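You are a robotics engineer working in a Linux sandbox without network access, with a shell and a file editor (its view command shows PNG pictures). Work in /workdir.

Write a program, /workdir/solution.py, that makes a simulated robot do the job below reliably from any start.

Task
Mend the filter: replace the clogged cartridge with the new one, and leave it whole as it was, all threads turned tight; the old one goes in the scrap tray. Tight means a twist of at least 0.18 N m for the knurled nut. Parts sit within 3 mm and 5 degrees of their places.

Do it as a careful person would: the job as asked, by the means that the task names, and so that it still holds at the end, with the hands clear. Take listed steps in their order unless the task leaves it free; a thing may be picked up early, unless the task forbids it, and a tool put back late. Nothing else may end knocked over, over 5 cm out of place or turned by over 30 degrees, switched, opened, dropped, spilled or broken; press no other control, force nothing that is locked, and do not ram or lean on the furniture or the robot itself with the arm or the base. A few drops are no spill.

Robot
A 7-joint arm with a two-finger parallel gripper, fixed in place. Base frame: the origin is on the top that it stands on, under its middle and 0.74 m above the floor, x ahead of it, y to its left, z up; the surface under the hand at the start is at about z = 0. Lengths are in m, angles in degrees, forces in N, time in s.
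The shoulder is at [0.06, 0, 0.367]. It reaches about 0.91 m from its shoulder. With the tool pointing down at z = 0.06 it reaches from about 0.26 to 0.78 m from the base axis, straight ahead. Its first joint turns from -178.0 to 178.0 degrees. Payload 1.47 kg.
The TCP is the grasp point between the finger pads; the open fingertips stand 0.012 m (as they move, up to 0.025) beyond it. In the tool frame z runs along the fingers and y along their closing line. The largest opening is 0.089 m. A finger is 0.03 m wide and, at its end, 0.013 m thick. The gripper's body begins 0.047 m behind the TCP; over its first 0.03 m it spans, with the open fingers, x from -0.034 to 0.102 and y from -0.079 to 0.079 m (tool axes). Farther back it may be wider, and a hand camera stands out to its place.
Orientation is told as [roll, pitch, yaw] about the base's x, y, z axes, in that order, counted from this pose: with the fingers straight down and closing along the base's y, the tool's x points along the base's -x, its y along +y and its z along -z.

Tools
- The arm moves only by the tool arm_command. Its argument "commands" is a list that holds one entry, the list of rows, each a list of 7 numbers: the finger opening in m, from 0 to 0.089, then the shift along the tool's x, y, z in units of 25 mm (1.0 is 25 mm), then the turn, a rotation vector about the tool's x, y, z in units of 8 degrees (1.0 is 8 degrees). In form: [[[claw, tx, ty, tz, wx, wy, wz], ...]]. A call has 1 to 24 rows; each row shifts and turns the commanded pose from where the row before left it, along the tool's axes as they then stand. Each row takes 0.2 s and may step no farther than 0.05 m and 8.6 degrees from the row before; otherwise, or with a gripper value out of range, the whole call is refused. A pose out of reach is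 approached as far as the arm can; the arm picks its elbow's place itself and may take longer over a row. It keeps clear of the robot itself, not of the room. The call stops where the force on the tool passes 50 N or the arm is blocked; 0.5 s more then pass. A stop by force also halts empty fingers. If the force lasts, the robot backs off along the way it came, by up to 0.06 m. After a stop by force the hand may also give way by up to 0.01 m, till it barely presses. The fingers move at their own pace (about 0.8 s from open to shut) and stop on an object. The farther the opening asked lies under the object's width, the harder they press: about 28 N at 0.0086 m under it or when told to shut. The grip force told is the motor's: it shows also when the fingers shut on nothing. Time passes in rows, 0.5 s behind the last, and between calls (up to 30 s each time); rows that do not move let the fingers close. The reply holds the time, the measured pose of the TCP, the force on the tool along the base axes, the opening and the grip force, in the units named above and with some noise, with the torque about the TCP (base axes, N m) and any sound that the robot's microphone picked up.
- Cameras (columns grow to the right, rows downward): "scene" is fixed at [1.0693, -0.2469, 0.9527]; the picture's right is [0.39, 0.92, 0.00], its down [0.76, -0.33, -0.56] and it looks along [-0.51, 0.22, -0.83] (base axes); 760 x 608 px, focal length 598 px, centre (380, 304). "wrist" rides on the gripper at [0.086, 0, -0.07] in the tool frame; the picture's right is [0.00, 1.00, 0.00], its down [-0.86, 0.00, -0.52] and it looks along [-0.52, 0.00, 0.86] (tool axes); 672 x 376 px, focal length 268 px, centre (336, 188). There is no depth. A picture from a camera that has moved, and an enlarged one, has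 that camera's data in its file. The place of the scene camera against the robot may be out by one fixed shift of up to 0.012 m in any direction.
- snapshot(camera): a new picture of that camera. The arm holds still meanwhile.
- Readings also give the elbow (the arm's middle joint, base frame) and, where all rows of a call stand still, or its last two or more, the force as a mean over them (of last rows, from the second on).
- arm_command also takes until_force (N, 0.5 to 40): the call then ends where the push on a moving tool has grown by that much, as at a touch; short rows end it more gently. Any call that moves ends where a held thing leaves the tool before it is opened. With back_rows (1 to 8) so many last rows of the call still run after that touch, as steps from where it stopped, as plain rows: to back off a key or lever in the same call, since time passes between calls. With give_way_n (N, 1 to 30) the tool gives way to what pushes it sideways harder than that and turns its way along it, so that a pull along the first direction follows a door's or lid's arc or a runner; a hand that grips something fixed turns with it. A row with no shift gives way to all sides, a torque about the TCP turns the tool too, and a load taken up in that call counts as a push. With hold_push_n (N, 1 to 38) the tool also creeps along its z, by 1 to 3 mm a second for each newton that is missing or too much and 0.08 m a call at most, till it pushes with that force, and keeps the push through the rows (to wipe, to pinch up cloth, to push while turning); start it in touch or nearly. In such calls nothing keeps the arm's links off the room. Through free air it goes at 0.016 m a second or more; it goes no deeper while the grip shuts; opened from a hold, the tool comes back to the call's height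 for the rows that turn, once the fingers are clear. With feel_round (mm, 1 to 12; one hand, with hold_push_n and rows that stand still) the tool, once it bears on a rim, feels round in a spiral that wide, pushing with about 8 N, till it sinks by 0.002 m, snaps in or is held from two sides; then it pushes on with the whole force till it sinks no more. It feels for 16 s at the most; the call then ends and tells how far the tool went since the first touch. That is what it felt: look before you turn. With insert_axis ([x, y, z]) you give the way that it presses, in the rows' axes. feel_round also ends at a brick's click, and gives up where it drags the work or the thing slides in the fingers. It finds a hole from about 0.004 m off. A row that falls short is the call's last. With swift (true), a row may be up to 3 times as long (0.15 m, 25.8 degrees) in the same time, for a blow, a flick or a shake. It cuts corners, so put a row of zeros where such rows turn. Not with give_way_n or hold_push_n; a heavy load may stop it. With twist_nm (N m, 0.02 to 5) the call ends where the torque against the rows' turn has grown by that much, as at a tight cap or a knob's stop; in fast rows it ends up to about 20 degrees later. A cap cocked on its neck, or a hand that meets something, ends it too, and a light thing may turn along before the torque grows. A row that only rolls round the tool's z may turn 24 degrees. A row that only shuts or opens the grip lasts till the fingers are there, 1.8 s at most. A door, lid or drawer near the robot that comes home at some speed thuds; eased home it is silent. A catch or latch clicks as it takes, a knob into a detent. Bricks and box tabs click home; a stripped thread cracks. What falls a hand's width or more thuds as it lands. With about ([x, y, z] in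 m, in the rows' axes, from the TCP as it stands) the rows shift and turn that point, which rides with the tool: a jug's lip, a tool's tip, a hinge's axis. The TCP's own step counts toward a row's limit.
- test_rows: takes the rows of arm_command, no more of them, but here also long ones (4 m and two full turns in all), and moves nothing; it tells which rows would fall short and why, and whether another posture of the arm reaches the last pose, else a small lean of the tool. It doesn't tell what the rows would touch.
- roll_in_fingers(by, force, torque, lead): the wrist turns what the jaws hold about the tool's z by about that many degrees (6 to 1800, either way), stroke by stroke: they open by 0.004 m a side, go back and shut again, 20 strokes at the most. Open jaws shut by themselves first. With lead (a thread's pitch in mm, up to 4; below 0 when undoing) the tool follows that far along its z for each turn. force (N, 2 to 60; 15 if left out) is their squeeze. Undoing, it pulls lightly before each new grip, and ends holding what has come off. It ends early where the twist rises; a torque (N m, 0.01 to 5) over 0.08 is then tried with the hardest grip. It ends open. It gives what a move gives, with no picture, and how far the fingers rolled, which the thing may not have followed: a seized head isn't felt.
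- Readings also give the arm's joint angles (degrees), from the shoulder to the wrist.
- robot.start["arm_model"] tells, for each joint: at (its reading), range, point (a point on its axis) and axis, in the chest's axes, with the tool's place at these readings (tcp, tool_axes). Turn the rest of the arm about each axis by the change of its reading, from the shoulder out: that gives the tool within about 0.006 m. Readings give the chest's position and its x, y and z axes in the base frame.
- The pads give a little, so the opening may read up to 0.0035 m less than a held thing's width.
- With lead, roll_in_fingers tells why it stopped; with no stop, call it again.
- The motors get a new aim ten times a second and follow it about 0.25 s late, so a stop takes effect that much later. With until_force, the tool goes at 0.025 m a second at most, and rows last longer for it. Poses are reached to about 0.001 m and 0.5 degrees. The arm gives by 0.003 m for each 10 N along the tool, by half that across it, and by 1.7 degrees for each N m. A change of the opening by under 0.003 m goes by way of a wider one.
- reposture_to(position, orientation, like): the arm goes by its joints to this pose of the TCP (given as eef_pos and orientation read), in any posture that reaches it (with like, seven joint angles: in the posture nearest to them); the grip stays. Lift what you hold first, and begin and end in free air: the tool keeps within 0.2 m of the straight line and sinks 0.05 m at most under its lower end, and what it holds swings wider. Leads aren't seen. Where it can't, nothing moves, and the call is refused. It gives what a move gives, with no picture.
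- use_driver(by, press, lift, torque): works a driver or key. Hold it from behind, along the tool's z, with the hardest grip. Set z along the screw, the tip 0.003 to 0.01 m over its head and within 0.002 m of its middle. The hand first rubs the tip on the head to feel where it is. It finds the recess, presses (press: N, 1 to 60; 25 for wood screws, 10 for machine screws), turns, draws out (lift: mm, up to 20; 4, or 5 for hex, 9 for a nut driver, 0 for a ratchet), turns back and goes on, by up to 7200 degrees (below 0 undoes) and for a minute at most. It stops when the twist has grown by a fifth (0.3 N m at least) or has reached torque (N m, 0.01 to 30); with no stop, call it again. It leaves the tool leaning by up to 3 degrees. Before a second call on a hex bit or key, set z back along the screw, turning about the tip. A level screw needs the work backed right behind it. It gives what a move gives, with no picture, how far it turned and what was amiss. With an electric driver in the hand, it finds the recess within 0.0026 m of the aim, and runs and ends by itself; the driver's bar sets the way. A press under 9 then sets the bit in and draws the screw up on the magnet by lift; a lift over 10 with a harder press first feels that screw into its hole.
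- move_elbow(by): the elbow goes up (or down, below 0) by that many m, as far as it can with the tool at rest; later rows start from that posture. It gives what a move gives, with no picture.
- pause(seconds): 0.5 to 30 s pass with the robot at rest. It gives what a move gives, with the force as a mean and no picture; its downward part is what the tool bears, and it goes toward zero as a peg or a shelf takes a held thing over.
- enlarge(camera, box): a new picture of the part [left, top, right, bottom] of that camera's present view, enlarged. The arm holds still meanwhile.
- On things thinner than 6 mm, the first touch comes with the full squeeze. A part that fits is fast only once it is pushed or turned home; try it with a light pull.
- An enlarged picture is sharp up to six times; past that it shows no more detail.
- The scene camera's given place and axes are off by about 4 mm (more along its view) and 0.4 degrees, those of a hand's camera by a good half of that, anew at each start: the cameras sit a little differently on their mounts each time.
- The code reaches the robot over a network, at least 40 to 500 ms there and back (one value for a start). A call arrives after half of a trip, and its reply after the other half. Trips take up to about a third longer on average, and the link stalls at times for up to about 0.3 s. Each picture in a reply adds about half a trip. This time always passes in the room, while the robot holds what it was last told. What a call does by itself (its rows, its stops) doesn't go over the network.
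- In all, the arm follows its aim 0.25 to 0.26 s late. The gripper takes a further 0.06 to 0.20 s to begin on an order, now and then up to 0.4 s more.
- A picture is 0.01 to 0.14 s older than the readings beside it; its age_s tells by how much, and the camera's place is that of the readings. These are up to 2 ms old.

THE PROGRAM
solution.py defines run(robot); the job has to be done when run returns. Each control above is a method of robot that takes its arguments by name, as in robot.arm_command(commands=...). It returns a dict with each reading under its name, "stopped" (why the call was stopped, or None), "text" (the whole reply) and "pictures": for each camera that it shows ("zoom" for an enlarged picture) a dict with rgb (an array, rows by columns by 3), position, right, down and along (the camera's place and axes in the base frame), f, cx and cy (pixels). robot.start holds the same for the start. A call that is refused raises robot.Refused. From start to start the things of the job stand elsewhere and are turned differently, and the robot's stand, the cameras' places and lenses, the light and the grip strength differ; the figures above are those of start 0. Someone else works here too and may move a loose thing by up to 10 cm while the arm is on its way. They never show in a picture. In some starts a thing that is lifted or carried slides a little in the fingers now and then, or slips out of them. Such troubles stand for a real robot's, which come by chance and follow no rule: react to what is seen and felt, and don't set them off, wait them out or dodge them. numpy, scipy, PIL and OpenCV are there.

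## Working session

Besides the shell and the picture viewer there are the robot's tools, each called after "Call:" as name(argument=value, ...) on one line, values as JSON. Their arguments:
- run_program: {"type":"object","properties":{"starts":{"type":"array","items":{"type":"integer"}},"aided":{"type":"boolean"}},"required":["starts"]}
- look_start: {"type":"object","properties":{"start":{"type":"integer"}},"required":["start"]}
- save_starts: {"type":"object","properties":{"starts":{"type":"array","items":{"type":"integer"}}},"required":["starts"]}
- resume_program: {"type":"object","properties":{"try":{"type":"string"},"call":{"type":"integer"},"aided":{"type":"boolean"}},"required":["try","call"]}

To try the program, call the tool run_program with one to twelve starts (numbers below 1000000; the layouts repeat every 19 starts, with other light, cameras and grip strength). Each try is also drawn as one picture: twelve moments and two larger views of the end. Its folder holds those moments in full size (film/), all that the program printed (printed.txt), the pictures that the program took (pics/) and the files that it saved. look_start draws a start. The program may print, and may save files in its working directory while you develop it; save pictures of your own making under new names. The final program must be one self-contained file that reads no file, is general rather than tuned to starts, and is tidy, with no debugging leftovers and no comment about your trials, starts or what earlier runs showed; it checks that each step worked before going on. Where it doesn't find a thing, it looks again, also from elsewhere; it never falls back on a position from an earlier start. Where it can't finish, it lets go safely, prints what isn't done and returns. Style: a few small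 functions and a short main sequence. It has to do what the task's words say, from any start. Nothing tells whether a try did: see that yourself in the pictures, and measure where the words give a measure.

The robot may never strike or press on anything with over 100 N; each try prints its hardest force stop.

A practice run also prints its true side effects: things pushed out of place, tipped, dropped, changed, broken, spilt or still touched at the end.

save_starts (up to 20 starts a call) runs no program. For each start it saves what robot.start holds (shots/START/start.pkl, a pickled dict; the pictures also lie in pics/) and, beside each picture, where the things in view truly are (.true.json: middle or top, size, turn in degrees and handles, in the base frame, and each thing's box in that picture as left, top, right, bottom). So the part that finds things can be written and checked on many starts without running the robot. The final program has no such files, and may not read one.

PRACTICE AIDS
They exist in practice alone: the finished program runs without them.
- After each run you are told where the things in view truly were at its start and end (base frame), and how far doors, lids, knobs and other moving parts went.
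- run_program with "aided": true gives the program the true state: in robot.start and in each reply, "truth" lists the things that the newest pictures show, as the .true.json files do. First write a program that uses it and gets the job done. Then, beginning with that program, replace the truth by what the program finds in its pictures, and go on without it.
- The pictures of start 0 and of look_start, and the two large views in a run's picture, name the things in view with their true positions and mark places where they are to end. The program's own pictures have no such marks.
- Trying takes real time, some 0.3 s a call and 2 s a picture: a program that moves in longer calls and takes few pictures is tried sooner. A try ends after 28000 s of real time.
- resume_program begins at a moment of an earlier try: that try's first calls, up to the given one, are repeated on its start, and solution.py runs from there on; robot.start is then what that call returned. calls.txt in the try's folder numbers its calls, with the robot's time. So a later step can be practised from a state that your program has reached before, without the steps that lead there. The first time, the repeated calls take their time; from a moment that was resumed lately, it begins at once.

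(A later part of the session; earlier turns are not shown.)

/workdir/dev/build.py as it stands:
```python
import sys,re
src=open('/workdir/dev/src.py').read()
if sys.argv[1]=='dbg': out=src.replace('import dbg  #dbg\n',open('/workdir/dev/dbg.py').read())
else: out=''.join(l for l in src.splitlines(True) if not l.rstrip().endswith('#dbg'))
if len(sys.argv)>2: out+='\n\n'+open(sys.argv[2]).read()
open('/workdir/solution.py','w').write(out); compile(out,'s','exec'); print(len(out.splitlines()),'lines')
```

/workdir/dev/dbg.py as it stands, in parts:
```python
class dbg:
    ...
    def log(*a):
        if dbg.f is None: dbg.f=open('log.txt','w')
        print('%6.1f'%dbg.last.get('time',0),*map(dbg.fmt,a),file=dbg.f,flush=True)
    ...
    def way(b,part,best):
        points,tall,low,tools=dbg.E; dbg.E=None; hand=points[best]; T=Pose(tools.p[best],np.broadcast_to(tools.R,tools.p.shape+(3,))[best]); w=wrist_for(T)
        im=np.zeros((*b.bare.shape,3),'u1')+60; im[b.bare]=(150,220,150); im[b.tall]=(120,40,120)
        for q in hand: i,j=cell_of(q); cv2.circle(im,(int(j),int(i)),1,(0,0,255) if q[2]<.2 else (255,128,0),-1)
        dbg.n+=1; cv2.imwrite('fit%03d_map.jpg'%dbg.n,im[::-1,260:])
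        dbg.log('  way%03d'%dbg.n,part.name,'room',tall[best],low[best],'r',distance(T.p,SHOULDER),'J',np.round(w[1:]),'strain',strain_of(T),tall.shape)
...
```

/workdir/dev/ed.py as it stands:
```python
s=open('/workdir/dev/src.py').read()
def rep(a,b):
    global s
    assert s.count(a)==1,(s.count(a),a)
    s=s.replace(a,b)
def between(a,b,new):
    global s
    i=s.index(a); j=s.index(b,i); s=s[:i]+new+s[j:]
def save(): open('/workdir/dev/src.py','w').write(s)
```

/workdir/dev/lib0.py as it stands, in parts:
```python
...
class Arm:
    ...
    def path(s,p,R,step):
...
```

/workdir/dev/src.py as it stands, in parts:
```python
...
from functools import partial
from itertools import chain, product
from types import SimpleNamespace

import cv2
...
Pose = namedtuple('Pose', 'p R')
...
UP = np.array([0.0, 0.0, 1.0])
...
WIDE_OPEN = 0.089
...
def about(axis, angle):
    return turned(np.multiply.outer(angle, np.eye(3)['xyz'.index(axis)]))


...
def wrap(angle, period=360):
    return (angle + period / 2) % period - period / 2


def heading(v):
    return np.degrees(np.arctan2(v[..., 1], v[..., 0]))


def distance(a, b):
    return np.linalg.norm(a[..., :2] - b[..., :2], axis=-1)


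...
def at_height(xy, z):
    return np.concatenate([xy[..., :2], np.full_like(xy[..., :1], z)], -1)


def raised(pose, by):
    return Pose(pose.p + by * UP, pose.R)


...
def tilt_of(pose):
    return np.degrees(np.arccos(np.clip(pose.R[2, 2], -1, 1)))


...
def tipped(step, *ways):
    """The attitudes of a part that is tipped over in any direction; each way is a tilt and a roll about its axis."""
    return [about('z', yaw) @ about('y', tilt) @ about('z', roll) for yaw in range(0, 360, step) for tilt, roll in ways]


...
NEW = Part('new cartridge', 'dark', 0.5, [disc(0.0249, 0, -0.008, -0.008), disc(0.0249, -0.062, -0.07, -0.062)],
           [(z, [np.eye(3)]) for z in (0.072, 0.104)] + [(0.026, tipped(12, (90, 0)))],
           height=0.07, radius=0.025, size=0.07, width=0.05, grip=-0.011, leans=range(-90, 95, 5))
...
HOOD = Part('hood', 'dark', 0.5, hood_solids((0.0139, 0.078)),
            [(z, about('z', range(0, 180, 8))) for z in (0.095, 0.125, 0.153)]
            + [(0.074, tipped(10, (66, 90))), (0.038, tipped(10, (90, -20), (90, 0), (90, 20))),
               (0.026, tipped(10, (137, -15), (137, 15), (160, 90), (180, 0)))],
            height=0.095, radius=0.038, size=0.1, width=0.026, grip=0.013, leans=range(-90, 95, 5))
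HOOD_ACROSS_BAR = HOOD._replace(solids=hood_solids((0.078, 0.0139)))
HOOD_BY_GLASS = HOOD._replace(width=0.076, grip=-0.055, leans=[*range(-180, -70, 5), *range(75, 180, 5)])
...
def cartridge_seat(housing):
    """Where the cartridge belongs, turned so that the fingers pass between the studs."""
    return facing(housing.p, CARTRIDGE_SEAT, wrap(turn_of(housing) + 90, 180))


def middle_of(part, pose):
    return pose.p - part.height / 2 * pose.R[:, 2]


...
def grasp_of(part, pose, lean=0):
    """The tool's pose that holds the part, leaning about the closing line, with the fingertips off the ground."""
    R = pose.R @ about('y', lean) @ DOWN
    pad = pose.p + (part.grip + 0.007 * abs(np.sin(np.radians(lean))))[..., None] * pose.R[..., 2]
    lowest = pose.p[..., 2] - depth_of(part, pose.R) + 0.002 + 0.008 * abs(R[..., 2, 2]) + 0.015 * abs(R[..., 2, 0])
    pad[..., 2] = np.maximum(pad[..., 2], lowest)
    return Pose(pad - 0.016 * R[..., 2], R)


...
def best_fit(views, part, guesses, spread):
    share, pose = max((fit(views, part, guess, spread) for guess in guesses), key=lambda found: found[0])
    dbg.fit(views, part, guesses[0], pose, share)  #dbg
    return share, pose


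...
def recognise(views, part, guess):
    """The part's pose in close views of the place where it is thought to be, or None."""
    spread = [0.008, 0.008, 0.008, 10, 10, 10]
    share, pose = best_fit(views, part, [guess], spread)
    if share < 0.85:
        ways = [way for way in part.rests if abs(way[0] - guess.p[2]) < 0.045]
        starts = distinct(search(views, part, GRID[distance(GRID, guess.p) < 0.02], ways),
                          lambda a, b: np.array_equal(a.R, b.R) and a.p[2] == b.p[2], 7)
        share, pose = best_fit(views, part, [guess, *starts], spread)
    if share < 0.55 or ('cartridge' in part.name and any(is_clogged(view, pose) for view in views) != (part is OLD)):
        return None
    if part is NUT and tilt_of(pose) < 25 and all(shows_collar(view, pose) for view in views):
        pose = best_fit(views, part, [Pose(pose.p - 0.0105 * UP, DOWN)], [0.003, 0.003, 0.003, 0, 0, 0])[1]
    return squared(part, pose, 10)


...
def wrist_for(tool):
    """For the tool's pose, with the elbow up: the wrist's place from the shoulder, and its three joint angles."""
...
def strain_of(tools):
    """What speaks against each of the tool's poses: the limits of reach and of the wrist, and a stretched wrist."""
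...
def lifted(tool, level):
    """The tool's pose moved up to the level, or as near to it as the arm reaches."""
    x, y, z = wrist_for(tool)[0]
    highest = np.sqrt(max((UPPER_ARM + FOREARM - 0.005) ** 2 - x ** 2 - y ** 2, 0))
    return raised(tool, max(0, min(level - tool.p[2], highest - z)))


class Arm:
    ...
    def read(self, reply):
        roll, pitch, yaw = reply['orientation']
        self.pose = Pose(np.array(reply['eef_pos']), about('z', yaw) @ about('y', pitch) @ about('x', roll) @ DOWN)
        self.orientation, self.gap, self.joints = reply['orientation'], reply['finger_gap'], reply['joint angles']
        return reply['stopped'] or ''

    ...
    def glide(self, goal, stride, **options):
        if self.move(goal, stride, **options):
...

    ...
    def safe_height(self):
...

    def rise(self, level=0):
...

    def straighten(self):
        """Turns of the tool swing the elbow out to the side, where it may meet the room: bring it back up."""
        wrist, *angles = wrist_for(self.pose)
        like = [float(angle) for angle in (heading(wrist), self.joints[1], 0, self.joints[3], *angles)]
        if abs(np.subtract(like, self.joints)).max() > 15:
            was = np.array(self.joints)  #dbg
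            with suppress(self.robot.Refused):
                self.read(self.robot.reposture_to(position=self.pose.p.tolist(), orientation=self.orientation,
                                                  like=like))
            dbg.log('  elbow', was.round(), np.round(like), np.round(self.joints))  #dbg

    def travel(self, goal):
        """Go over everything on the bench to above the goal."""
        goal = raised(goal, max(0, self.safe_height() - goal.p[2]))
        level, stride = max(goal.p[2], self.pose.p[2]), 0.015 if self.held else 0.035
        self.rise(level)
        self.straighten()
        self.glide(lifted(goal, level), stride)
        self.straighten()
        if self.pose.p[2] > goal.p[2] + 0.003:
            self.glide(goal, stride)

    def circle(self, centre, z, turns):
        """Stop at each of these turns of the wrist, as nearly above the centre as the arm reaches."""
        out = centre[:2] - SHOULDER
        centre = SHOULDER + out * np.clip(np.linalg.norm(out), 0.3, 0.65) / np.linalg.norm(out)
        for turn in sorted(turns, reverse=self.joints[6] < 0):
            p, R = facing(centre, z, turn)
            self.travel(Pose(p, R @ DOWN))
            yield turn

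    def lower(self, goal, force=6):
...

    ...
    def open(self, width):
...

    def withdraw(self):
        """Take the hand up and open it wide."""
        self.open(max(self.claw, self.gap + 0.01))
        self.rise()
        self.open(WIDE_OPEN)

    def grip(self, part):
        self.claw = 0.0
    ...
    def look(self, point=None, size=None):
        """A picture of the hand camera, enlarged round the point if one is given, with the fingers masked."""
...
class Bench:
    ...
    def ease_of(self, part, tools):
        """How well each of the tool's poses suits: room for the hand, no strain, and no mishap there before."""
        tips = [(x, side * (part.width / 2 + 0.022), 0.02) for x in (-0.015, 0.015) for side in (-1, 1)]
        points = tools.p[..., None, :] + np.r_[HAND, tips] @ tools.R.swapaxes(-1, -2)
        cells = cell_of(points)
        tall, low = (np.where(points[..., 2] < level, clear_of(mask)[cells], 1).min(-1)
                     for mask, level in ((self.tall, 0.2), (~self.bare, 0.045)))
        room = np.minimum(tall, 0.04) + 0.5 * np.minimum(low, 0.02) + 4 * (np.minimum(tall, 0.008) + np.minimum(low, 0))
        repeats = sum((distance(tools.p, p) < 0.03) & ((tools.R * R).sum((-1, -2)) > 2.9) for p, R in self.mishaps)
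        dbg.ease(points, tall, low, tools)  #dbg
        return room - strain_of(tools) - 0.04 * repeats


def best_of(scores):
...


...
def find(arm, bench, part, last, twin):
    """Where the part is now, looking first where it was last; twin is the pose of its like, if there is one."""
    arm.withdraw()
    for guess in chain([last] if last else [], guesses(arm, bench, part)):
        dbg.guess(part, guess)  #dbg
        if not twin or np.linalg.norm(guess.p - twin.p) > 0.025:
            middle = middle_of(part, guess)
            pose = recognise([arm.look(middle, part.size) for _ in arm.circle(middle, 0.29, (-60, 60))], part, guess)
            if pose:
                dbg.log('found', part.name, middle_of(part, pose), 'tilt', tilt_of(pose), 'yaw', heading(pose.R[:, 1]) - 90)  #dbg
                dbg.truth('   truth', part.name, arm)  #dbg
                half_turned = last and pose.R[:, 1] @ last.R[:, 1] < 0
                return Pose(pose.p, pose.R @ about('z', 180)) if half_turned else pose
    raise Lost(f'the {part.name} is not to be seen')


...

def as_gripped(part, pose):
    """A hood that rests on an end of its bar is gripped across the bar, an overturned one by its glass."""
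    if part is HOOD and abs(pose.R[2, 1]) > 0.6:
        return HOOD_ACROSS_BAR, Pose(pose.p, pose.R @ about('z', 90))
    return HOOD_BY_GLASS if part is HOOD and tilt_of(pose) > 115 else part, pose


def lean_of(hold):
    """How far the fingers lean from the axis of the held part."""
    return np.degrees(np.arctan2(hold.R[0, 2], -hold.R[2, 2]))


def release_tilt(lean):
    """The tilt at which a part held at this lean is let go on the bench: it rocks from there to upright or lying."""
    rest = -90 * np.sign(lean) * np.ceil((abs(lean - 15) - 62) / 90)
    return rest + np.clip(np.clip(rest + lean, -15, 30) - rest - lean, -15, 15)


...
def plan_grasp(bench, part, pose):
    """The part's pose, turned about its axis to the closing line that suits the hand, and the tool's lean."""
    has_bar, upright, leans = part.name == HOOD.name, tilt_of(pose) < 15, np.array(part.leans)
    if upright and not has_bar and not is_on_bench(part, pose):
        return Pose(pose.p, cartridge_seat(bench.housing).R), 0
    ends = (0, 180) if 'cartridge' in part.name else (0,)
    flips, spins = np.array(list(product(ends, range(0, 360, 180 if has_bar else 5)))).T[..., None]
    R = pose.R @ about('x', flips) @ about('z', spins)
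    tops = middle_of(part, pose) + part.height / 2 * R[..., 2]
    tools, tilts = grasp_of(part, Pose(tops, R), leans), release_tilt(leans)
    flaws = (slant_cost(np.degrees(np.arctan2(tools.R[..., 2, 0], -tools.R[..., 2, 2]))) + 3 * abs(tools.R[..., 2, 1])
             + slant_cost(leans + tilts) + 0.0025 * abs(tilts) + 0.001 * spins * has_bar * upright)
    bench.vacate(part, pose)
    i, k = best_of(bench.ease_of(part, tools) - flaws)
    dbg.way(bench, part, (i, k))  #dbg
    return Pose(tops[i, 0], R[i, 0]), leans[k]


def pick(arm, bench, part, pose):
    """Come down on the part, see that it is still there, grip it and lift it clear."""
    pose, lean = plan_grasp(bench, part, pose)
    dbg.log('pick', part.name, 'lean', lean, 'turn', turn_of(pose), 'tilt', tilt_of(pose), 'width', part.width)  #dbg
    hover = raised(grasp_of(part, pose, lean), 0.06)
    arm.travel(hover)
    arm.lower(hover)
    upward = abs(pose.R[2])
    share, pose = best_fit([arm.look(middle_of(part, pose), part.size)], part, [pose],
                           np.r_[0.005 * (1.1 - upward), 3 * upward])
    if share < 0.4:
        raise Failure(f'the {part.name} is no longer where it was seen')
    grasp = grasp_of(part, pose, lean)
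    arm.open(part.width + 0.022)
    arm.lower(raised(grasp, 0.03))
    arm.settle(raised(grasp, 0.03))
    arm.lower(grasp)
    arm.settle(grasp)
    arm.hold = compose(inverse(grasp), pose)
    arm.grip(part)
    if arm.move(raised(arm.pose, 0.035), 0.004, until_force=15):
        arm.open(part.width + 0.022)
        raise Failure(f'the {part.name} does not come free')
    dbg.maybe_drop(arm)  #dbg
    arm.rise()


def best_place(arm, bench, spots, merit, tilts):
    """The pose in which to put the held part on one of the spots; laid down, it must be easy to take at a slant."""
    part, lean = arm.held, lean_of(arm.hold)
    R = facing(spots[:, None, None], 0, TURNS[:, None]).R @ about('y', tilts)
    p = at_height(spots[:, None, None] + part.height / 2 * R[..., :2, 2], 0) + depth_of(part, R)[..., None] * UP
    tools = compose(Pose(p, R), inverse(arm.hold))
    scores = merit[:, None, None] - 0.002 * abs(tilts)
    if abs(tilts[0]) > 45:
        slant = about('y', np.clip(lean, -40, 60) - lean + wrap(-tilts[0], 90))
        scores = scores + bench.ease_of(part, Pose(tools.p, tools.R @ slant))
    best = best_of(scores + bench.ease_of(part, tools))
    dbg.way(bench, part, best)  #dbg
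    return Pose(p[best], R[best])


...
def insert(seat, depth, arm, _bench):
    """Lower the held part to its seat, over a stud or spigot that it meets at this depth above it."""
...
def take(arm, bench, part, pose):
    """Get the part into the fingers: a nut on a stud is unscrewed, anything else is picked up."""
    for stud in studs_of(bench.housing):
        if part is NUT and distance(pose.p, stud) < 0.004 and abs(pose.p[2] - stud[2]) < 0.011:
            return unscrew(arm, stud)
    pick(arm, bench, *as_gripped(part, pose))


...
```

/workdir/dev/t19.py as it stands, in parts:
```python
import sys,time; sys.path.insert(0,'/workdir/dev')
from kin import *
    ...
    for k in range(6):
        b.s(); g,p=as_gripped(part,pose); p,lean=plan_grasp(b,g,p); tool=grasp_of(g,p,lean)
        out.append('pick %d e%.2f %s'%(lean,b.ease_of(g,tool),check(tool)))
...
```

View /tmp/o1.png

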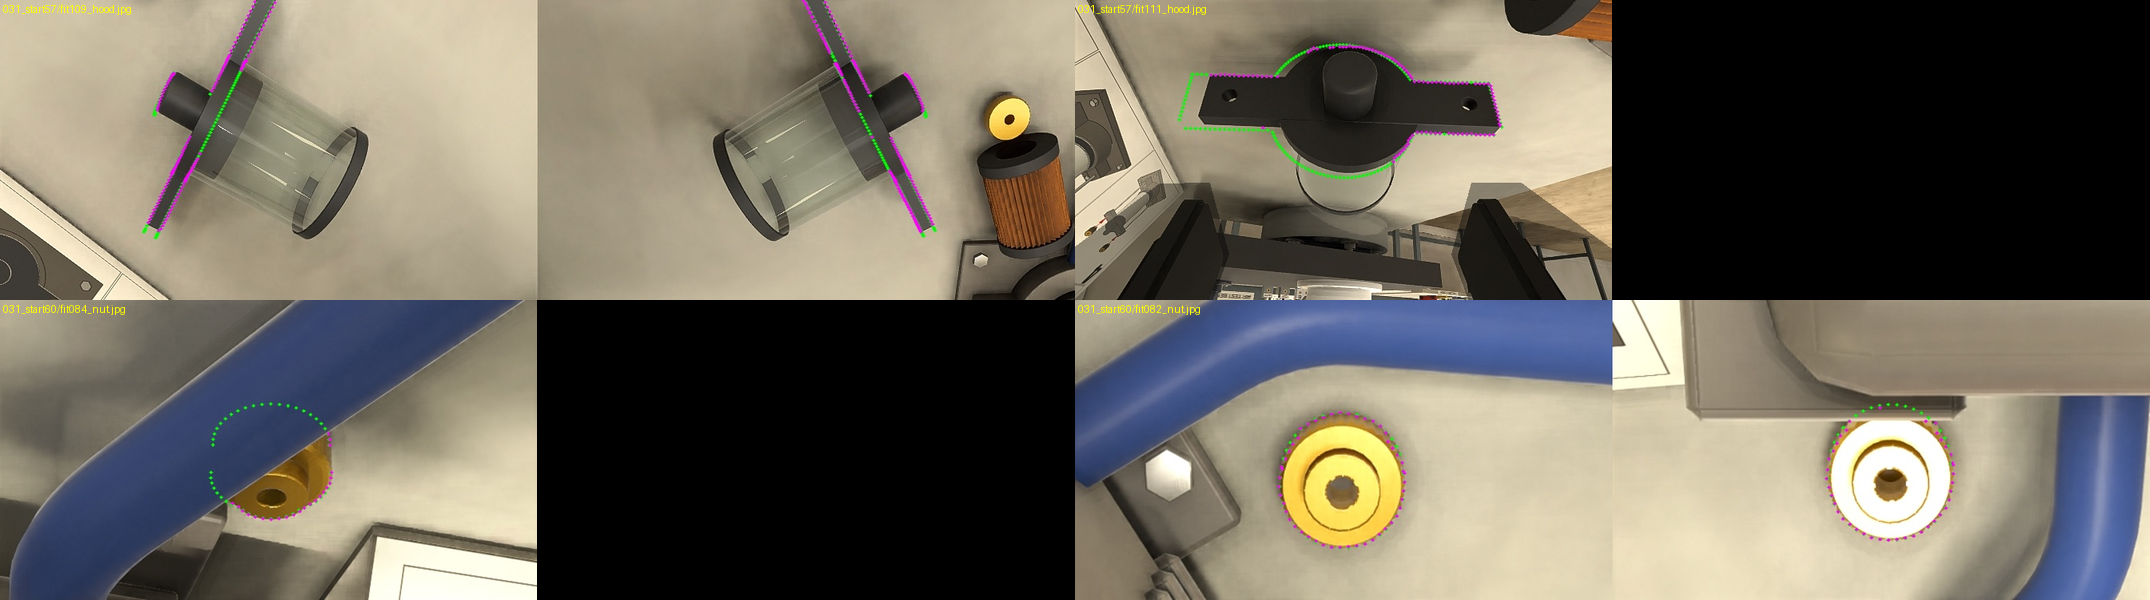

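View /tmp/o.png

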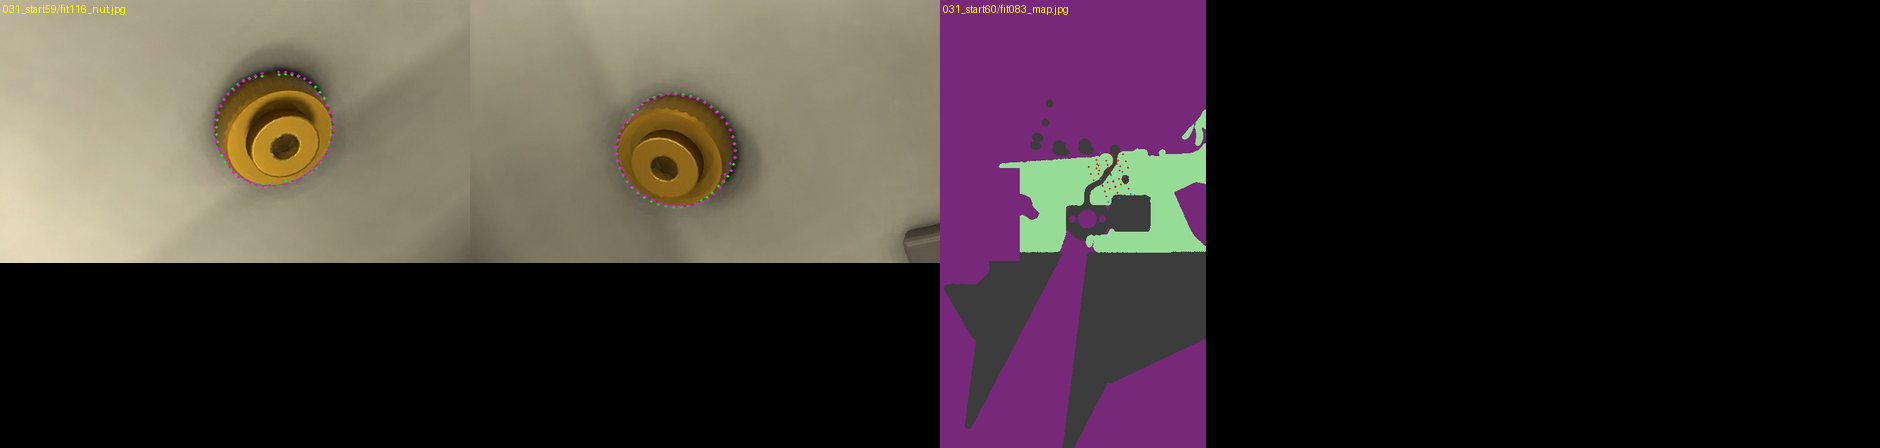

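```bash
cd /workdir && cat > /tmp/e.py <<'E'
import sys; sys.path.insert(0,'/workdir/dev')
from ed import *
between("    def straighten(self):","    def circle(",'''    def straighten(self):
        """Turns of the tool swing the elbow out to the side, where it may meet the room: bring it back up."""
        wrist, twist, bend, roll = wrist_for(self.pose)
        like = [heading(wrist), self.joints[1], 0, self.joints[3], twist, bend, roll]
        if abs(roll) < 150 and abs(np.subtract(like, self.joints)).max() > 25:
            was = np.array(self.joints)  #dbg
            self.rise(self.safe_height() + 0.05)
            with suppress(self.robot.Refused):
                self.read(self.robot.reposture_to(position=self.pose.p.tolist(), orientation=self.orientation,
                                                  like=np.array(like).tolist()))
            dbg.log('  elbow', was.round(), np.round(like), np.round(self.joints))  #dbg

    def travel(self, goal):
        """Go over everything on the bench to above the goal."""
        goal = raised(goal, max(0, self.safe_height() - goal.p[2]))
        level, stride = max(goal.p[2], self.pose.p[2]), 0.015 if self.held else 0.035
        self.rise(level)
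        self.glide(lifted(goal, level), stride)
        self.straighten()
        if self.pose.p[2] > goal.p[2] + 0.003:
            self.glide(goal, stride)

''')
rep('''        self.rise()
        self.open(WIDE_OPEN)
''','''        self.rise()
        self.open(WIDE_OPEN)
        self.straighten()
''')
rep("arm.circle(middle, 0.29, (-60, 60))], part, guess)","arm.circle(middle, 0.29, (-70, 0, 70))], part, guess)")
rep("+ [(0.026, tipped(12, (90, 0)))],","+ [(0.026, tipped(12, (90, 0))), (0.054, tipped(20, (62, 0), (90, 0)))],")
rep('''    pad[..., 2] = np.maximum(pad[..., 2], lowest)
    return Pose(pad - 0.016 * R[..., 2], R)
''','''    lift = np.maximum(lowest - pad[..., 2], 0)[..., None]
    return Pose(pad + lift * (UP - 0.7 * R[..., 2, 2:] * at_height(R[..., 2], 0)) - 0.016 * R[..., 2], R)
''')
rep('''        repeats = sum((distance(tools.p, p) < 0.03) & ((tools.R * R).sum((-1, -2)) > 2.9) for p, R in self.mishaps)
''','''        repeats = sum((distance(tools.p, p) < 0.04) * 0.06 * ((tools.R * R).sum((-1, -2)) > 2.8)
                      + (distance(tools.p, p) < 0.1) * 0.12 * (np.minimum(tools.R[..., 2, 2], R[2, 2]) > -0.98)
                      for p, R in self.mishaps)
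''')
rep("strain_of(tools) - 0.04 * repeats","strain_of(tools) - repeats")
between("def as_gripped","def lean_of",'''def grips_of(part, pose):
    """The ways to grip the part: a fallen hood may also be taken across its bar or by its glass."""
    if part is not HOOD or tilt_of(pose) < 30:
        return [(part, pose)]
    if abs(pose.R[2, 1]) > 0.6:
        return [(HOOD_ACROSS_BAR, Pose(pose.p, pose.R @ about('z', 90)))]
    return [(HOOD_BY_GLASS, pose)] + [(HOOD, pose)] * int(tilt_of(pose) < 115)


''')
rep('''    """The tilt at which a part held at this lean is let go on the bench: it rocks from there to upright or lying."""
    rest = -90 * np.sign(lean) * np.ceil((abs(lean - 15) - 62) / 90)
    return rest + np.clip(np.clip(rest + lean, -15, 30) - rest - lean, -15, 15)
''','''    """The tilt at which a part held at this lean is let go on the bench: nearly upright, or else by quarter turns."""
    quarters = np.ceil((abs(lean - 15) - 62) / 90)
    return np.where(quarters, -90 * np.sign(lean) * quarters, np.clip(np.clip(lean, -15, 30) - lean, -15, 15))
''')
rep('''    """The part's pose, turned about its axis to the closing line that suits the hand, and the tool's lean."""''',
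    '''    """The best grasp's score, the part, its pose turned to the closing line that suits the hand, and the lean."""''')
rep("return Pose(pose.p, cartridge_seat(bench.housing).R), 0","return 0, part, Pose(pose.p, cartridge_seat(bench.housing).R), 0")
rep('''    i, k = best_of(bench.ease_of(part, tools) - flaws)
    dbg.way(bench, part, (i, k))  #dbg
    return Pose(tops[i, 0], R[i, 0]), leans[k]
''','''    scores = bench.ease_of(part, tools) - flaws
    i, k = best_of(scores)
    dbg.way(bench, part, (i, k))  #dbg
    return scores[i, k], part, Pose(tops[i, 0], R[i, 0]), leans[k]
''')
rep("    pose, lean = plan_grasp(bench, part, pose)\n","    _, part, pose, lean = max((plan_grasp(bench, *grip) for grip in grips_of(part, pose)), key=itemgetter(0))\n")
rep('''    arm.travel(hover)
    arm.lower(hover)
    upward = abs(pose.R[2])
    share, pose = best_fit([arm.look(middle_of(part, pose), part.size)], part, [pose],
                           np.r_[0.005 * (1.1 - upward), 3 * upward])
''','''    arm.travel(hover)
    arm.open(part.width + 0.022)
    arm.lower(hover)
    upward = abs(pose.R[2])
    share, pose = best_fit([arm.look(middle_of(part, pose), part.size)], part, [pose],
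                           np.r_[0.005 * (1.1 - upward), 3 * upward])
''')
rep('''    arm.open(part.width + 0.022)
    arm.lower(raised(grasp, 0.03))''','''    arm.lower(raised(grasp, 0.03))''')
rep("pick(arm, bench, *as_gripped(part, pose))","pick(arm, bench, part, pose)")
rep("key=lambda found: found[0])","key=itemgetter(0))")
rep("from itertools import chain, product\n","from itertools import chain, product\nfrom operator import itemgetter\n")
rep("slant = about('y', np.clip(lean, -40, 60) - lean + wrap(-tilts[0], 90))","slant = about('y', np.clip(lean, -40, 60) - lean)")
rep('''        share, pose = best_fit(views, part, [guess, *starts], spread)
''','''        upright = Pose(at_height(middle_of(part, guess), part.height), np.eye(3))
        share, pose = best_fit(views, part, [guess, upright, *starts], spread)
''')
save()
E
python3 /tmp/e.py; sed -i 's/g,p=as_gripped(part,pose); p,lean=plan_grasp(b,g,p);/_,g,p,lean=max((plan_grasp(b,*x) for x in grips_of(part,pose)),key=lambda x:x[0]);/' dev/t19.py; python3 dev/t19.py 2 14; awk '$1==2415.7' runs/031_start59/log.txt | cut -c1-150; ls runs/031_start59/pics | wc -l; du -sh runs; df -h . | tail -1
```

```text
nut 90 pick -90 e0.07  r0.23 J0/-11/-21|put 89 e0.07  r0.59 J0/33/91|pick 60 e0.08  r0.59 J-39/50/-49|put 15 e0.02  r0.58 J57/56/-138|pick 0 e0.08  r0.59 J0/33/0 5s
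nut 180 pick 150 e0.08  r0.32 J23/43/11|put 89 e0.03  r0.60 J48/95/-133|pick 70 e0.08  r0.60 J-33/38/-66|put 15 e0.02  r0.58 J40/93/-139|pick 0 e0.08  r0.58 J0/32/0 4s
new  90 pick 60 e0.08  r0.42 J-3/59/-3|put 15 e0.03  r0.58 J-65/50/135|pick 0 e0.08  r0.58 J0/37/0 1s
hood 90 pick -90 e0.08  r0.36 J0/9/2|put 89 e0.07  r0.58 J0/35/89|pick 60 e0.08  r0.59 J-35/55/-48|put 15 e0.04  r0.58 J72/44/-130|pick 0 e0.08  r0.58 J0/42/-59 3s
hood 66 pick 40 e0.08  r0.40 J-59/30/-45|put 9 e0.07  r0.58 J-63/21/99|pick 0 e0.08  r0.58 J0/42/-49 2s
hood 137 pick 110 e0.06  r0.26 J47/36/-2|put 89 e0.07  r0.58 J-45/22/93|pick 70 e0.08  r0.63 J13/72/34|put 14 e0.02  r0.58 J53/75/-137|pick 0 e0.05  r0.58 J0/42/-89 4s
hood 180 pick -180 e0.06  r0.37 J0/18/-21|put 179 e0.06  r0.40 J0/16/110|pick 150 e0.08  r0.40 J-36/46/-27|put 89 e0.03  r0.60 J48/92/-136|pick 65 e0.08  r0.59 J-36/45/-58|put 15 e0.03  r0.58 J67/55/-134|pick 0 e0.08  r0.58 J0/43/-69 7s
nut 90 pick 60 e0.08  r0.44 J-70/31/-33|put 15 e0.02  r0.58 J-49/63/139|pick 0 e0.08  r0.58 J0/32/0 2s
nut 180 pick 150 e0.08  r0.44 J0/61/0|put 89 e0.03  r0.60 J48/95/-133|pick 60 e0.06  r0.60 J-44/45/-55|put 15 e0.02  r0.58 J57/56/-138|pick 0 e0.08  r0.58 J0/33/0 5s
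new  90 pick 60 e0.08  r0.35 J5/51/4|put 15 e0.03  r0.58 J65/50/-134|pick 0 e0.08  r0.58 J0/38/-4 2s
hood 90 pick 65 e0.07  r0.32 J-23/39/-15|put 15 e0.03  r0.59 J66/55/-133|pick 0 e0.05  r0.58 J0/43/-69 2s
hood 66 pick 40 e0.08  r0.58 J11/79/21|put 9 e0.07  r0.58 J-63/21/99|pick 0 e0.06  r0.58 J0/42/-49 2s
hood 137 pick 130 e-0.10 BAD r0.42 J-51/6/202|put 89 e0.03  r0.57 J-63/45/134|pick 60 e0.08  r0.61 J25/71/42|put 15 e0.04  r0.58 J-72/44/129|pick 0 e0.08  r0.58 J0/43/60 4s
hood 180 pick 150 e0.08  r0.31 J23/49/17|put 89 e0.02  r0.60 J-48/91/137|pick 65 e0.08  r0.58 J36/44/57|put 15 e0.03  r0.58 J-67/55/134|pick 0 e0.08  r0.58 J0/42/70 5s
2415.7   elbow [40 -34 -21 152 -13 61 -48] [18 -34 0 152 0 60 -60] [20 -32 -2 152 -1 60 -59]
2415.7   fit116 nut 2 [-6.904 -5.064 -11.85] tilt 124.5 share 0.87
2415.7 found nut [0.2055 0.0437 0.0161] tilt 124.5 yaw -145.4
2415.7    truth nut tcp [0.3456 0.092 0.2908] true [('knu', [0.203, 0.042, 0.008], -118.0, 180), ('knu', [0.347, 0.192, 0.008], 73.0, 0)]
582
1.1G	runs
/dev/vda        252G  2.5G   79G   4% /
```

```bash
cd /workdir && python3 dev/build.py dbg && cp dev/src.py dev/src_v4.py
```

```text
1204 lines
```

Call:
run_program(starts=[61,62,63,64,65,66,67,68,69,70,71,72], aided=false)

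```text
start 61: the program ran to its end; ended at 2176 s after 808 calls; force stops 0; side effects: none; picture: runs/032_start61/film.png
truly, at the start (base frame, m): new cartridge middle [0.504, -0.08, 0.035], turned 82.0 degrees; filter hood middle [0.55, 0.02, 0.09], turned 0.0 degrees; knurled nut middle [0.486, 0.02, 0.133], turned 0.0 degrees; knurled nut middle [0.614, 0.02, 0.133], turned 0.0 degrees; clogged cartridge middle [0.55, 0.02, 0.065], turned 0.0 degrees; scrap tray top [0.79, 0.059, 0.004], turned -18.0 degrees; leaflet middle [0.367, 0.295, 0.133], turned 14.0 degrees
truly, at the end (base frame, m): new cartridge middle [0.55, 0.02, 0.065], turned 167.0 degrees; filter hood middle [0.551, 0.021, 0.09], turned 0.0 degrees; knurled nut middle [0.486, 0.02, 0.133], turned -141.0 degrees; knurled nut middle [0.614, 0.02, 0.133], turned 154.0 degrees; clogged cartridge middle [0.778, 0.062, 0.039], turned 4.0 degrees; scrap tray top [0.79, 0.059, 0.004], turned -18.0 degrees; leaflet middle [0.367, 0.295, 0.133], turned 14.0 degrees; scrap tray middle [0.79, 0.059, 0.018], turned -18.0 degrees
The filter is mended.

start 62: the program ran to its end; ended at 1882 s after 678 calls; force stops 0; side effects: none; picture: runs/032_start62/film.png
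truly, at the start (base frame, m): new cartridge middle [0.46, 0.339, 0.035], turned 171.0 degrees; filter hood middle [0.332, 0.375, 0.09], turned -135.0 degrees; knurled nut middle [0.378, 0.42, 0.133], turned -135.0 degrees; knurled nut middle [0.287, 0.33, 0.133], turned -135.0 degrees; clogged cartridge middle [0.332, 0.375, 0.065], turned -135.0 degrees; scrap tray top [0.301, 0.167, 0.004], turned -139.0 degrees
truly, at the end (base frame, m): new cartridge middle [0.333, 0.375, 0.065], turned -144.0 degrees; filter hood middle [0.333, 0.375, 0.09], turned -135.0 degrees; knurled nut middle [0.378, 0.42, 0.133], turned 55.0 degrees; knurled nut middle [0.287, 0.33, 0.133], turned 0.0 degrees; clogged cartridge middle [0.304, 0.162, 0.039], turned -136.0 degrees; scrap tray top [0.301, 0.167, 0.004], turned -139.0 degrees; scrap tray middle [0.301, 0.167, 0.018], turned -139.0 degrees
The filter is mended.

start 63: the program ran to its end; ended at 2004 s after 764 calls; force stops 4, the hardest at 75 N; side effects: pf old on the floor; pf old was dropped, not set down; picture: runs/032_start63/film.png
truly, at the start (base frame, m): new cartridge middle [0.554, 0.417, 0.035], turned -154.0 degrees; filter hood middle [0.403, 0.375, 0.09], turned -135.0 degrees; knurled nut middle [0.448, 0.42, 0.133], turned -135.0 degrees; knurled nut middle [0.358, 0.33, 0.133], turned -135.0 degrees; clogged cartridge middle [0.403, 0.375, 0.065], turned -135.0 degrees; scrap tray top [0.283, 0.165, 0.004], turned -114.0 degrees; scrap tray middle [0.283, 0.165, 0.018], turned -114.0 degrees
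truly, at the end (base frame, m): new cartridge middle [0.582, 0.438, 0.035], turned -160.0 degrees; filter hood middle [0.66, 0.228, 0.052], turned 59.0 degrees; knurled nut middle [0.558, 0.274, 0.008], turned 72.0 degrees; knurled nut middle [0.408, 0.131, 0.008], turned -124.0 degrees; clogged cartridge middle [0.064, -0.687, -0.715], turned 135.0 degrees; scrap tray top [0.283, 0.165, 0.004], turned -114.0 degrees
855 LANDING hood 0.171
910 LANDING hood 0.1704
957 LANDING hood 0.1712
966 RETRY the hand met something on its way [0.3226 -0.3844 0.4013]
Trying again: the hand met something on its way.
968 RETRY the hand met something on its way [0.3513 -0.3619 0.4038]
Trying again: the hand met something on its way.
1013 LANDING hood 0.1687
1033 RETRY the hood slipped out of the fingers [0.4135 0.3669 0.4004]
Trying again: the hood slipped out of the fingers.
1306 RETRY the hand met something on its way [0.5353 0.3758 0.0847]
Trying again: the hand met something on its way.
1359 RETRY the hand met something on its way [0.5335 0.3798 0.0887]
Trying again: the hand met something on its way.
1410 RETRY the hand met something on its way [0.536 0.3752 0.0839]
Trying again: the hand met something on its way.
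1462 RETRY the hand met something on its way [0.5344 0.3819 0.0885]
Trying again: the hand met something on its way.
1516 RETRY the hand met something on its way [0.5319 0.3789 0.0863]
Trying again: the hand met something on its way.
1570 RETRY the hand met something on its way [0.5078 0.4371 0.0893]
Trying again: the hand met something on its way.
1622 RETRY the hand met something on its way [0.5322 0.3812 0.0866]
Trying again: the hand met something on its way.
1679 RETRY the hand met something on its way [0.5063 0.4357 0.0871]
Trying again: the hand met something on its way.
1730 RETRY the hand met something on its way [0.5345 0.3814 0.0877]
Trying again: the hand met something on its way.
1783 RETRY the hand met something on its way [0.5079 0.4337 0.0871]
Trying again: the hand met something on its way.
1999 RETRY the hand met something on its way [0.2249 -0.5432 0.304]
Trying again: the hand met something on its way.
2002 RETRY the hand met something on its way [0.2151 -0.545 0.3115]
Trying again: the hand met something on its way.
Stopped: the clogged cartridge does not get to its place. Not done: scrap the clogged cartridge, put the new cartridge in, put the hood on, put the nuts on, tighten the nuts

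start 64: the program ran to its end; ended at 2251 s after 680 calls; force stops 0; side effects: none; picture: runs/032_start64/film.png
truly, at the start (base frame, m): new cartridge middle [0.087, -0.379, 0.035], turned -81.0 degrees; filter hood middle [0.262, -0.516, 0.09], turned -45.0 degrees; knurled nut middle [0.216, -0.471, 0.133], turned -45.0 degrees; knurled nut middle [0.307, -0.561, 0.133], turned -45.0 degrees; clogged cartridge middle [0.262, -0.516, 0.065], turned -45.0 degrees; scrap tray top [0.469, -0.641, 0.004], turned -25.0 degrees
truly, at the end (base frame, m): new cartridge middle [0.263, -0.516, 0.065], turned -40.0 degrees; filter hood middle [0.262, -0.515, 0.09], turned -45.0 degrees; knurled nut middle [0.216, -0.471, 0.133], turned 128.0 degrees; knurled nut middle [0.307, -0.561, 0.133], turned -75.0 degrees; clogged cartridge middle [0.46, -0.636, 0.039], turned -63.0 degrees; scrap tray top [0.469, -0.642, 0.004], turned -25.0 degrees; scrap tray middle [0.469, -0.642, 0.018], turned -25.0 degrees; leaflet middle [0.356, -0.204, 0.133], turned -44.0 degrees
The filter is mended.

start 65: the program ran to its end; ended at 1824 s after 674 calls; force stops 0; side effects: none; picture: runs/032_start65/film.png
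truly, at the start (base frame, m): new cartridge middle [0.253, 0.281, 0.035], turned 178.0 degrees; filter hood middle [0.375, 0.403, 0.09], turned 45.0 degrees; knurled nut middle [0.329, 0.358, 0.133], turned 45.0 degrees; knurled nut middle [0.42, 0.448, 0.133], turned 45.0 degrees; clogged cartridge middle [0.375, 0.403, 0.065], turned 45.0 degrees; scrap tray top [0.509, 0.576, 0.004], turned 45.0 degrees; leaflet middle [-0.082, 0.469, 0.133], turned 41.0 degrees
truly, at the end (base frame, m): new cartridge middle [0.375, 0.404, 0.065], turned 121.0 degrees; filter hood middle [0.375, 0.405, 0.09], turned 45.0 degrees; knurled nut middle [0.329, 0.358, 0.133], turned -171.0 degrees; knurled nut middle [0.42, 0.448, 0.133], turned -133.0 degrees; clogged cartridge middle [0.504, 0.57, 0.039], turned 45.0 degrees; scrap tray top [0.509, 0.576, 0.004], turned 45.0 degrees; scrap tray middle [0.509, 0.576, 0.018], turned 45.0 degrees
The filter is mended.

start 66: the program ran to its end; ended at 1821 s after 677 calls; force stops 0; side effects: none; picture: runs/032_start66/film.png
truly, at the start (base frame, m): new cartridge middle [0.713, 0.205, 0.035], turned -26.0 degrees; filter hood middle [0.55, 0.18, 0.09], turned -180.0 degrees; knurled nut middle [0.614, 0.18, 0.133], turned -180.0 degrees; knurled nut middle [0.486, 0.18, 0.133], turned -180.0 degrees; clogged cartridge middle [0.55, 0.18, 0.065], turned -180.0 degrees; scrap tray top [0.286, 0.225, 0.004], turned -163.0 degrees
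truly, at the end (base frame, m): new cartridge middle [0.551, 0.18, 0.065], turned -26.0 degrees; filter hood middle [0.55, 0.181, 0.09], turned -180.0 degrees; knurled nut middle [0.614, 0.18, 0.133], turned 14.0 degrees; knurled nut middle [0.486, 0.18, 0.133], turned 125.0 degrees; clogged cartridge middle [0.286, 0.224, 0.039], turned 135.0 degrees; scrap tray top [0.286, 0.225, 0.004], turned -163.0 degrees; scrap tray middle [0.286, 0.225, 0.018], turned -163.0 degrees
946 RETRY the fingers did not get the hood [0.6715 0.0471 0.1233]
Trying again: the fingers did not get the hood.
The filter is mended.

start 67: the program ran to its end; ended at 1946 s after 671 calls; force stops 0; side effects: none; picture: runs/032_start67/film.png
truly, at the start (base frame, m): new cartridge middle [0.264, 0.114, 0.035], turned -106.0 degrees; filter hood middle [0.339, 0.297, 0.09], turned 45.0 degrees; knurled nut middle [0.294, 0.252, 0.133], turned 45.0 degrees; knurled nut middle [0.385, 0.342, 0.133], turned 45.0 degrees; clogged cartridge middle [0.339, 0.297, 0.065], turned 45.0 degrees; scrap tray top [0.443, 0.557, 0.004], turned 55.0 degrees
truly, at the end (base frame, m): new cartridge middle [0.34, 0.297, 0.065], turned -83.0 degrees; filter hood middle [0.339, 0.298, 0.09], turned 45.0 degrees; knurled nut middle [0.294, 0.252, 0.133], turned -106.0 degrees; knurled nut middle [0.385, 0.342, 0.133], turned -79.0 degrees; clogged cartridge middle [0.441, 0.564, 0.039], turned 56.0 degrees; scrap tray top [0.443, 0.558, 0.004], turned 55.0 degrees; scrap tray middle [0.443, 0.558, 0.018], turned 55.0 degrees
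The filter is mended.

start 68: the program ran to its end; ended at 1874 s after 638 calls; force stops 0; side effects: none; picture: runs/032_start68/film.png
truly, at the start (base frame, m): new cartridge middle [0.231, 0.295, 0.035], turned -49.0 degrees; filter hood middle [0.375, 0.403, 0.09], turned 45.0 degrees; knurled nut middle [0.33, 0.358, 0.133], turned 45.0 degrees; knurled nut middle [0.42, 0.448, 0.133], turned 45.0 degrees; clogged cartridge middle [0.375, 0.403, 0.065], turned 45.0 degrees; scrap tray top [0.53, 0.601, 0.004], turned 18.0 degrees; leaflet middle [0.036, 0.474, 0.133], turned 31.0 degrees
truly, at the end (base frame, m): new cartridge middle [0.375, 0.403, 0.065], turned 10.0 degrees; filter hood middle [0.375, 0.403, 0.09], turned 45.0 degrees; knurled nut middle [0.33, 0.358, 0.133], turned 116.0 degrees; knurled nut middle [0.42, 0.448, 0.133], turned -128.0 degrees; clogged cartridge middle [0.534, 0.607, 0.039], turned 62.0 degrees; scrap tray top [0.53, 0.601, 0.004], turned 18.0 degrees; leaflet middle [0.036, 0.474, 0.133], turned 31.0 degrees; scrap tray middle [0.53, 0.601, 0.018], turned 18.0 degrees
The filter is mended.

start 69: the program ran to its end; ended at 2246 s after 1006 calls; force stops 0; side effects: none; picture: runs/032_start69/film.png
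truly, at the start (base frame, m): new cartridge middle [0.161, 0.362, 0.035], turned -51.0 degrees; filter hood middle [0.339, 0.297, 0.09], turned 45.0 degrees; knurled nut middle [0.294, 0.252, 0.133], turned 45.0 degrees; knurled nut middle [0.385, 0.342, 0.133], turned 45.0 degrees; clogged cartridge middle [0.339, 0.297, 0.065], turned 45.0 degrees; scrap tray top [0.531, 0.407, 0.004], turned 41.0 degrees
truly, at the end (base frame, m): new cartridge middle [0.34, 0.298, 0.065], turned -40.0 degrees; filter hood middle [0.338, 0.297, 0.09], turned 45.0 degrees; knurled nut middle [0.285, 0.629, 0.014], turned -67.0 degrees; knurled nut middle [0.385, 0.342, 0.133], turned 60.0 degrees; clogged cartridge middle [0.54, 0.391, 0.039], turned 39.0 degrees; scrap tray top [0.531, 0.407, 0.004], turned 41.0 degrees; scrap tray middle [0.531, 0.407, 0.018], turned 41.0 degrees; leaflet middle [-0.064, 0.449, 0.133], turned 34.0 degrees
949 RETRY the hood slipped out of the fingers [0.3832 0.4563 0.2936]
Trying again: the hood slipped out of the fingers.
1092 RETRY the nut slipped out of the fingers [0.3604 0.538 0.1987]
Trying again: the nut slipped out of the fingers.
1402 RETRY the nut slipped out of the fingers [0.3258 0.4924 0.1853]
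Trying again: the nut slipped out of the fingers.
1745 RETRY the nut slipped out of the fingers [0.3847 0.5505 0.1638]
Trying again: the nut slipped out of the fingers.
1835 RETRY the nut slipped out of the fingers [0.3949 0.5427 0.2147]
Trying again: the nut slipped out of the fingers.
1959 RETRY the hand met something on its way [0.2943 0.6338 0.1585]
Trying again: the hand met something on its way.
2002 RETRY the hand met something on its way [0.2932 0.6327 0.157]
Trying again: the hand met something on its way.
2040 RETRY the hand met something on its way [0.2942 0.6326 0.1569]
Trying again: the hand met something on its way.
2081 RETRY the hand met something on its way [0.2939 0.6332 0.1582]
Trying again: the hand met something on its way.
2122 RETRY the hand met something on its way [0.2848 0.6298 0.1635]
Trying again: the hand met something on its way.
2160 RETRY the hand met something on its way [0.2927 0.6321 0.1568]
Trying again: the hand met something on its way.
2201 RETRY the hand met something on its way [0.2933 0.6327 0.1575]
Trying again: the hand met something on its way.
2240 RETRY the hand met something on its way [0.2951 0.632 0.1585]
Trying again: the hand met something on its way.
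Stopped: the nut does not get to its place. Not done: put the nuts on, tighten the nuts

start 70: the program ran to its end; ended at 2615 s after 1047 calls; force stops 0; side effects: pf nut on the floor; picture: runs/032_start70/film.png
truly, at the start (base frame, m): new cartridge middle [0.718, 0.272, 0.035], turned -111.0 degrees; filter hood middle [0.55, 0.18, 0.09], turned -180.0 degrees; knurled nut middle [0.614, 0.18, 0.133], turned -180.0 degrees; knurled nut middle [0.486, 0.18, 0.133], turned -180.0 degrees; clogged cartridge middle [0.55, 0.18, 0.065], turned -180.0 degrees; scrap tray top [0.322, 0.081, 0.004], turned -154.0 degrees
truly, at the end (base frame, m): 
990 RETRY the new cartridge slipped out of the fingers [0.5947 0.2016 0.2458]
Trying again: the new cartridge slipped out of the fingers.
1460 RETRY the nut slipped out of the fingers [0.6119 0.1777 0.1976]
Trying again: the nut slipped out of the fingers.
1536 RETRY the nut is no longer where it was seen [0.6082 0.1117 0.0969]
Trying again: the nut is no longer where it was seen.
1587 RETRY the hand met something on its way [0.6092 0.1177 0.1004]
Trying again: the hand met something on its way.
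1644 RETRY the hand met something on its way [0.6077 0.1189 0.0432]
Trying again: the hand met something on its way.
1701 RETRY the hand met something on its way [0.6065 0.1173 0.043]
Trying again: the hand met something on its way.
1751 RETRY the hand met something on its way [0.6087 0.1175 0.1009]
Trying again: the hand met something on its way.
1803 RETRY the hand met something on its way [0.6082 0.1166 0.0781]
Trying again: the hand met something on its way.
2295 RETRY the nut slipped out of the fingers [0.719 0.047 0.2059]
Trying again: the nut slipped out of the fingers.
Stopped: the nut is not to be seen. Not done: put the nuts on, tighten the nuts

start 71: the program ran to its end; ended at 1753 s after 629 calls; force stops 0; side effects: none; picture: runs/032_start71/film.png
truly, at the start (base frame, m): new cartridge middle [0.128, -0.196, 0.035], turned 133.0 degrees; filter hood middle [0.297, -0.269, 0.09], turned -45.0 degrees; knurled nut middle [0.252, -0.223, 0.133], turned -45.0 degrees; knurled nut middle [0.342, -0.314, 0.133], turned -45.0 degrees; clogged cartridge middle [0.297, -0.269, 0.065], turned -45.0 degrees; scrap tray top [0.423, -0.436, 0.004], turned -29.0 degrees; scrap tray middle [0.423, -0.436, 0.018], turned -29.0 degrees
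truly, at the end (base frame, m): new cartridge middle [0.298, -0.269, 0.065], turned 164.0 degrees; filter hood middle [0.297, -0.27, 0.09], turned -45.0 degrees; knurled nut middle [0.252, -0.223, 0.133], turned 122.0 degrees; knurled nut middle [0.342, -0.314, 0.133], turned -84.0 degrees; clogged cartridge middle [0.427, -0.439, 0.039], turned -50.0 degrees; scrap tray top [0.424, -0.436, 0.004], turned -29.0 degrees; scrap tray middle [0.424, -0.436, 0.018], turned -29.0 degrees
The filter is mended.

start 72: the program ran to its end; ended at 1820 s after 654 calls; force stops 0; side effects: none; picture: runs/032_start72/film.png
truly, at the start (base frame, m): new cartridge middle [0.395, -0.567, 0.035], turned -10.0 degrees; filter hood middle [0.375, -0.403, 0.09], turned 135.0 degrees; knurled nut middle [0.42, -0.448, 0.133], turned 135.0 degrees; knurled nut middle [0.329, -0.358, 0.133], turned 135.0 degrees; clogged cartridge middle [0.375, -0.403, 0.065], turned 135.0 degrees; scrap tray top [0.125, -0.324, 0.004], turned 145.0 degrees
truly, at the end (base frame, m): new cartridge middle [0.375, -0.404, 0.065], turned 98.0 degrees; filter hood middle [0.375, -0.405, 0.09], turned 135.0 degrees; knurled nut middle [0.42, -0.448, 0.133], turned 176.0 degrees; knurled nut middle [0.329, -0.358, 0.133], turned 20.0 degrees; clogged cartridge middle [0.13, -0.308, 0.039], turned 162.0 degrees; scrap tray top [0.125, -0.324, 0.004], turned 145.0 degrees; scrap tray middle [0.125, -0.324, 0.018], turned 145.0 degrees; leaflet middle [0.312, -0.811, 0.133], turned 134.0 degrees
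1018 INSERT hood 0.0081
The filter is mended.
```

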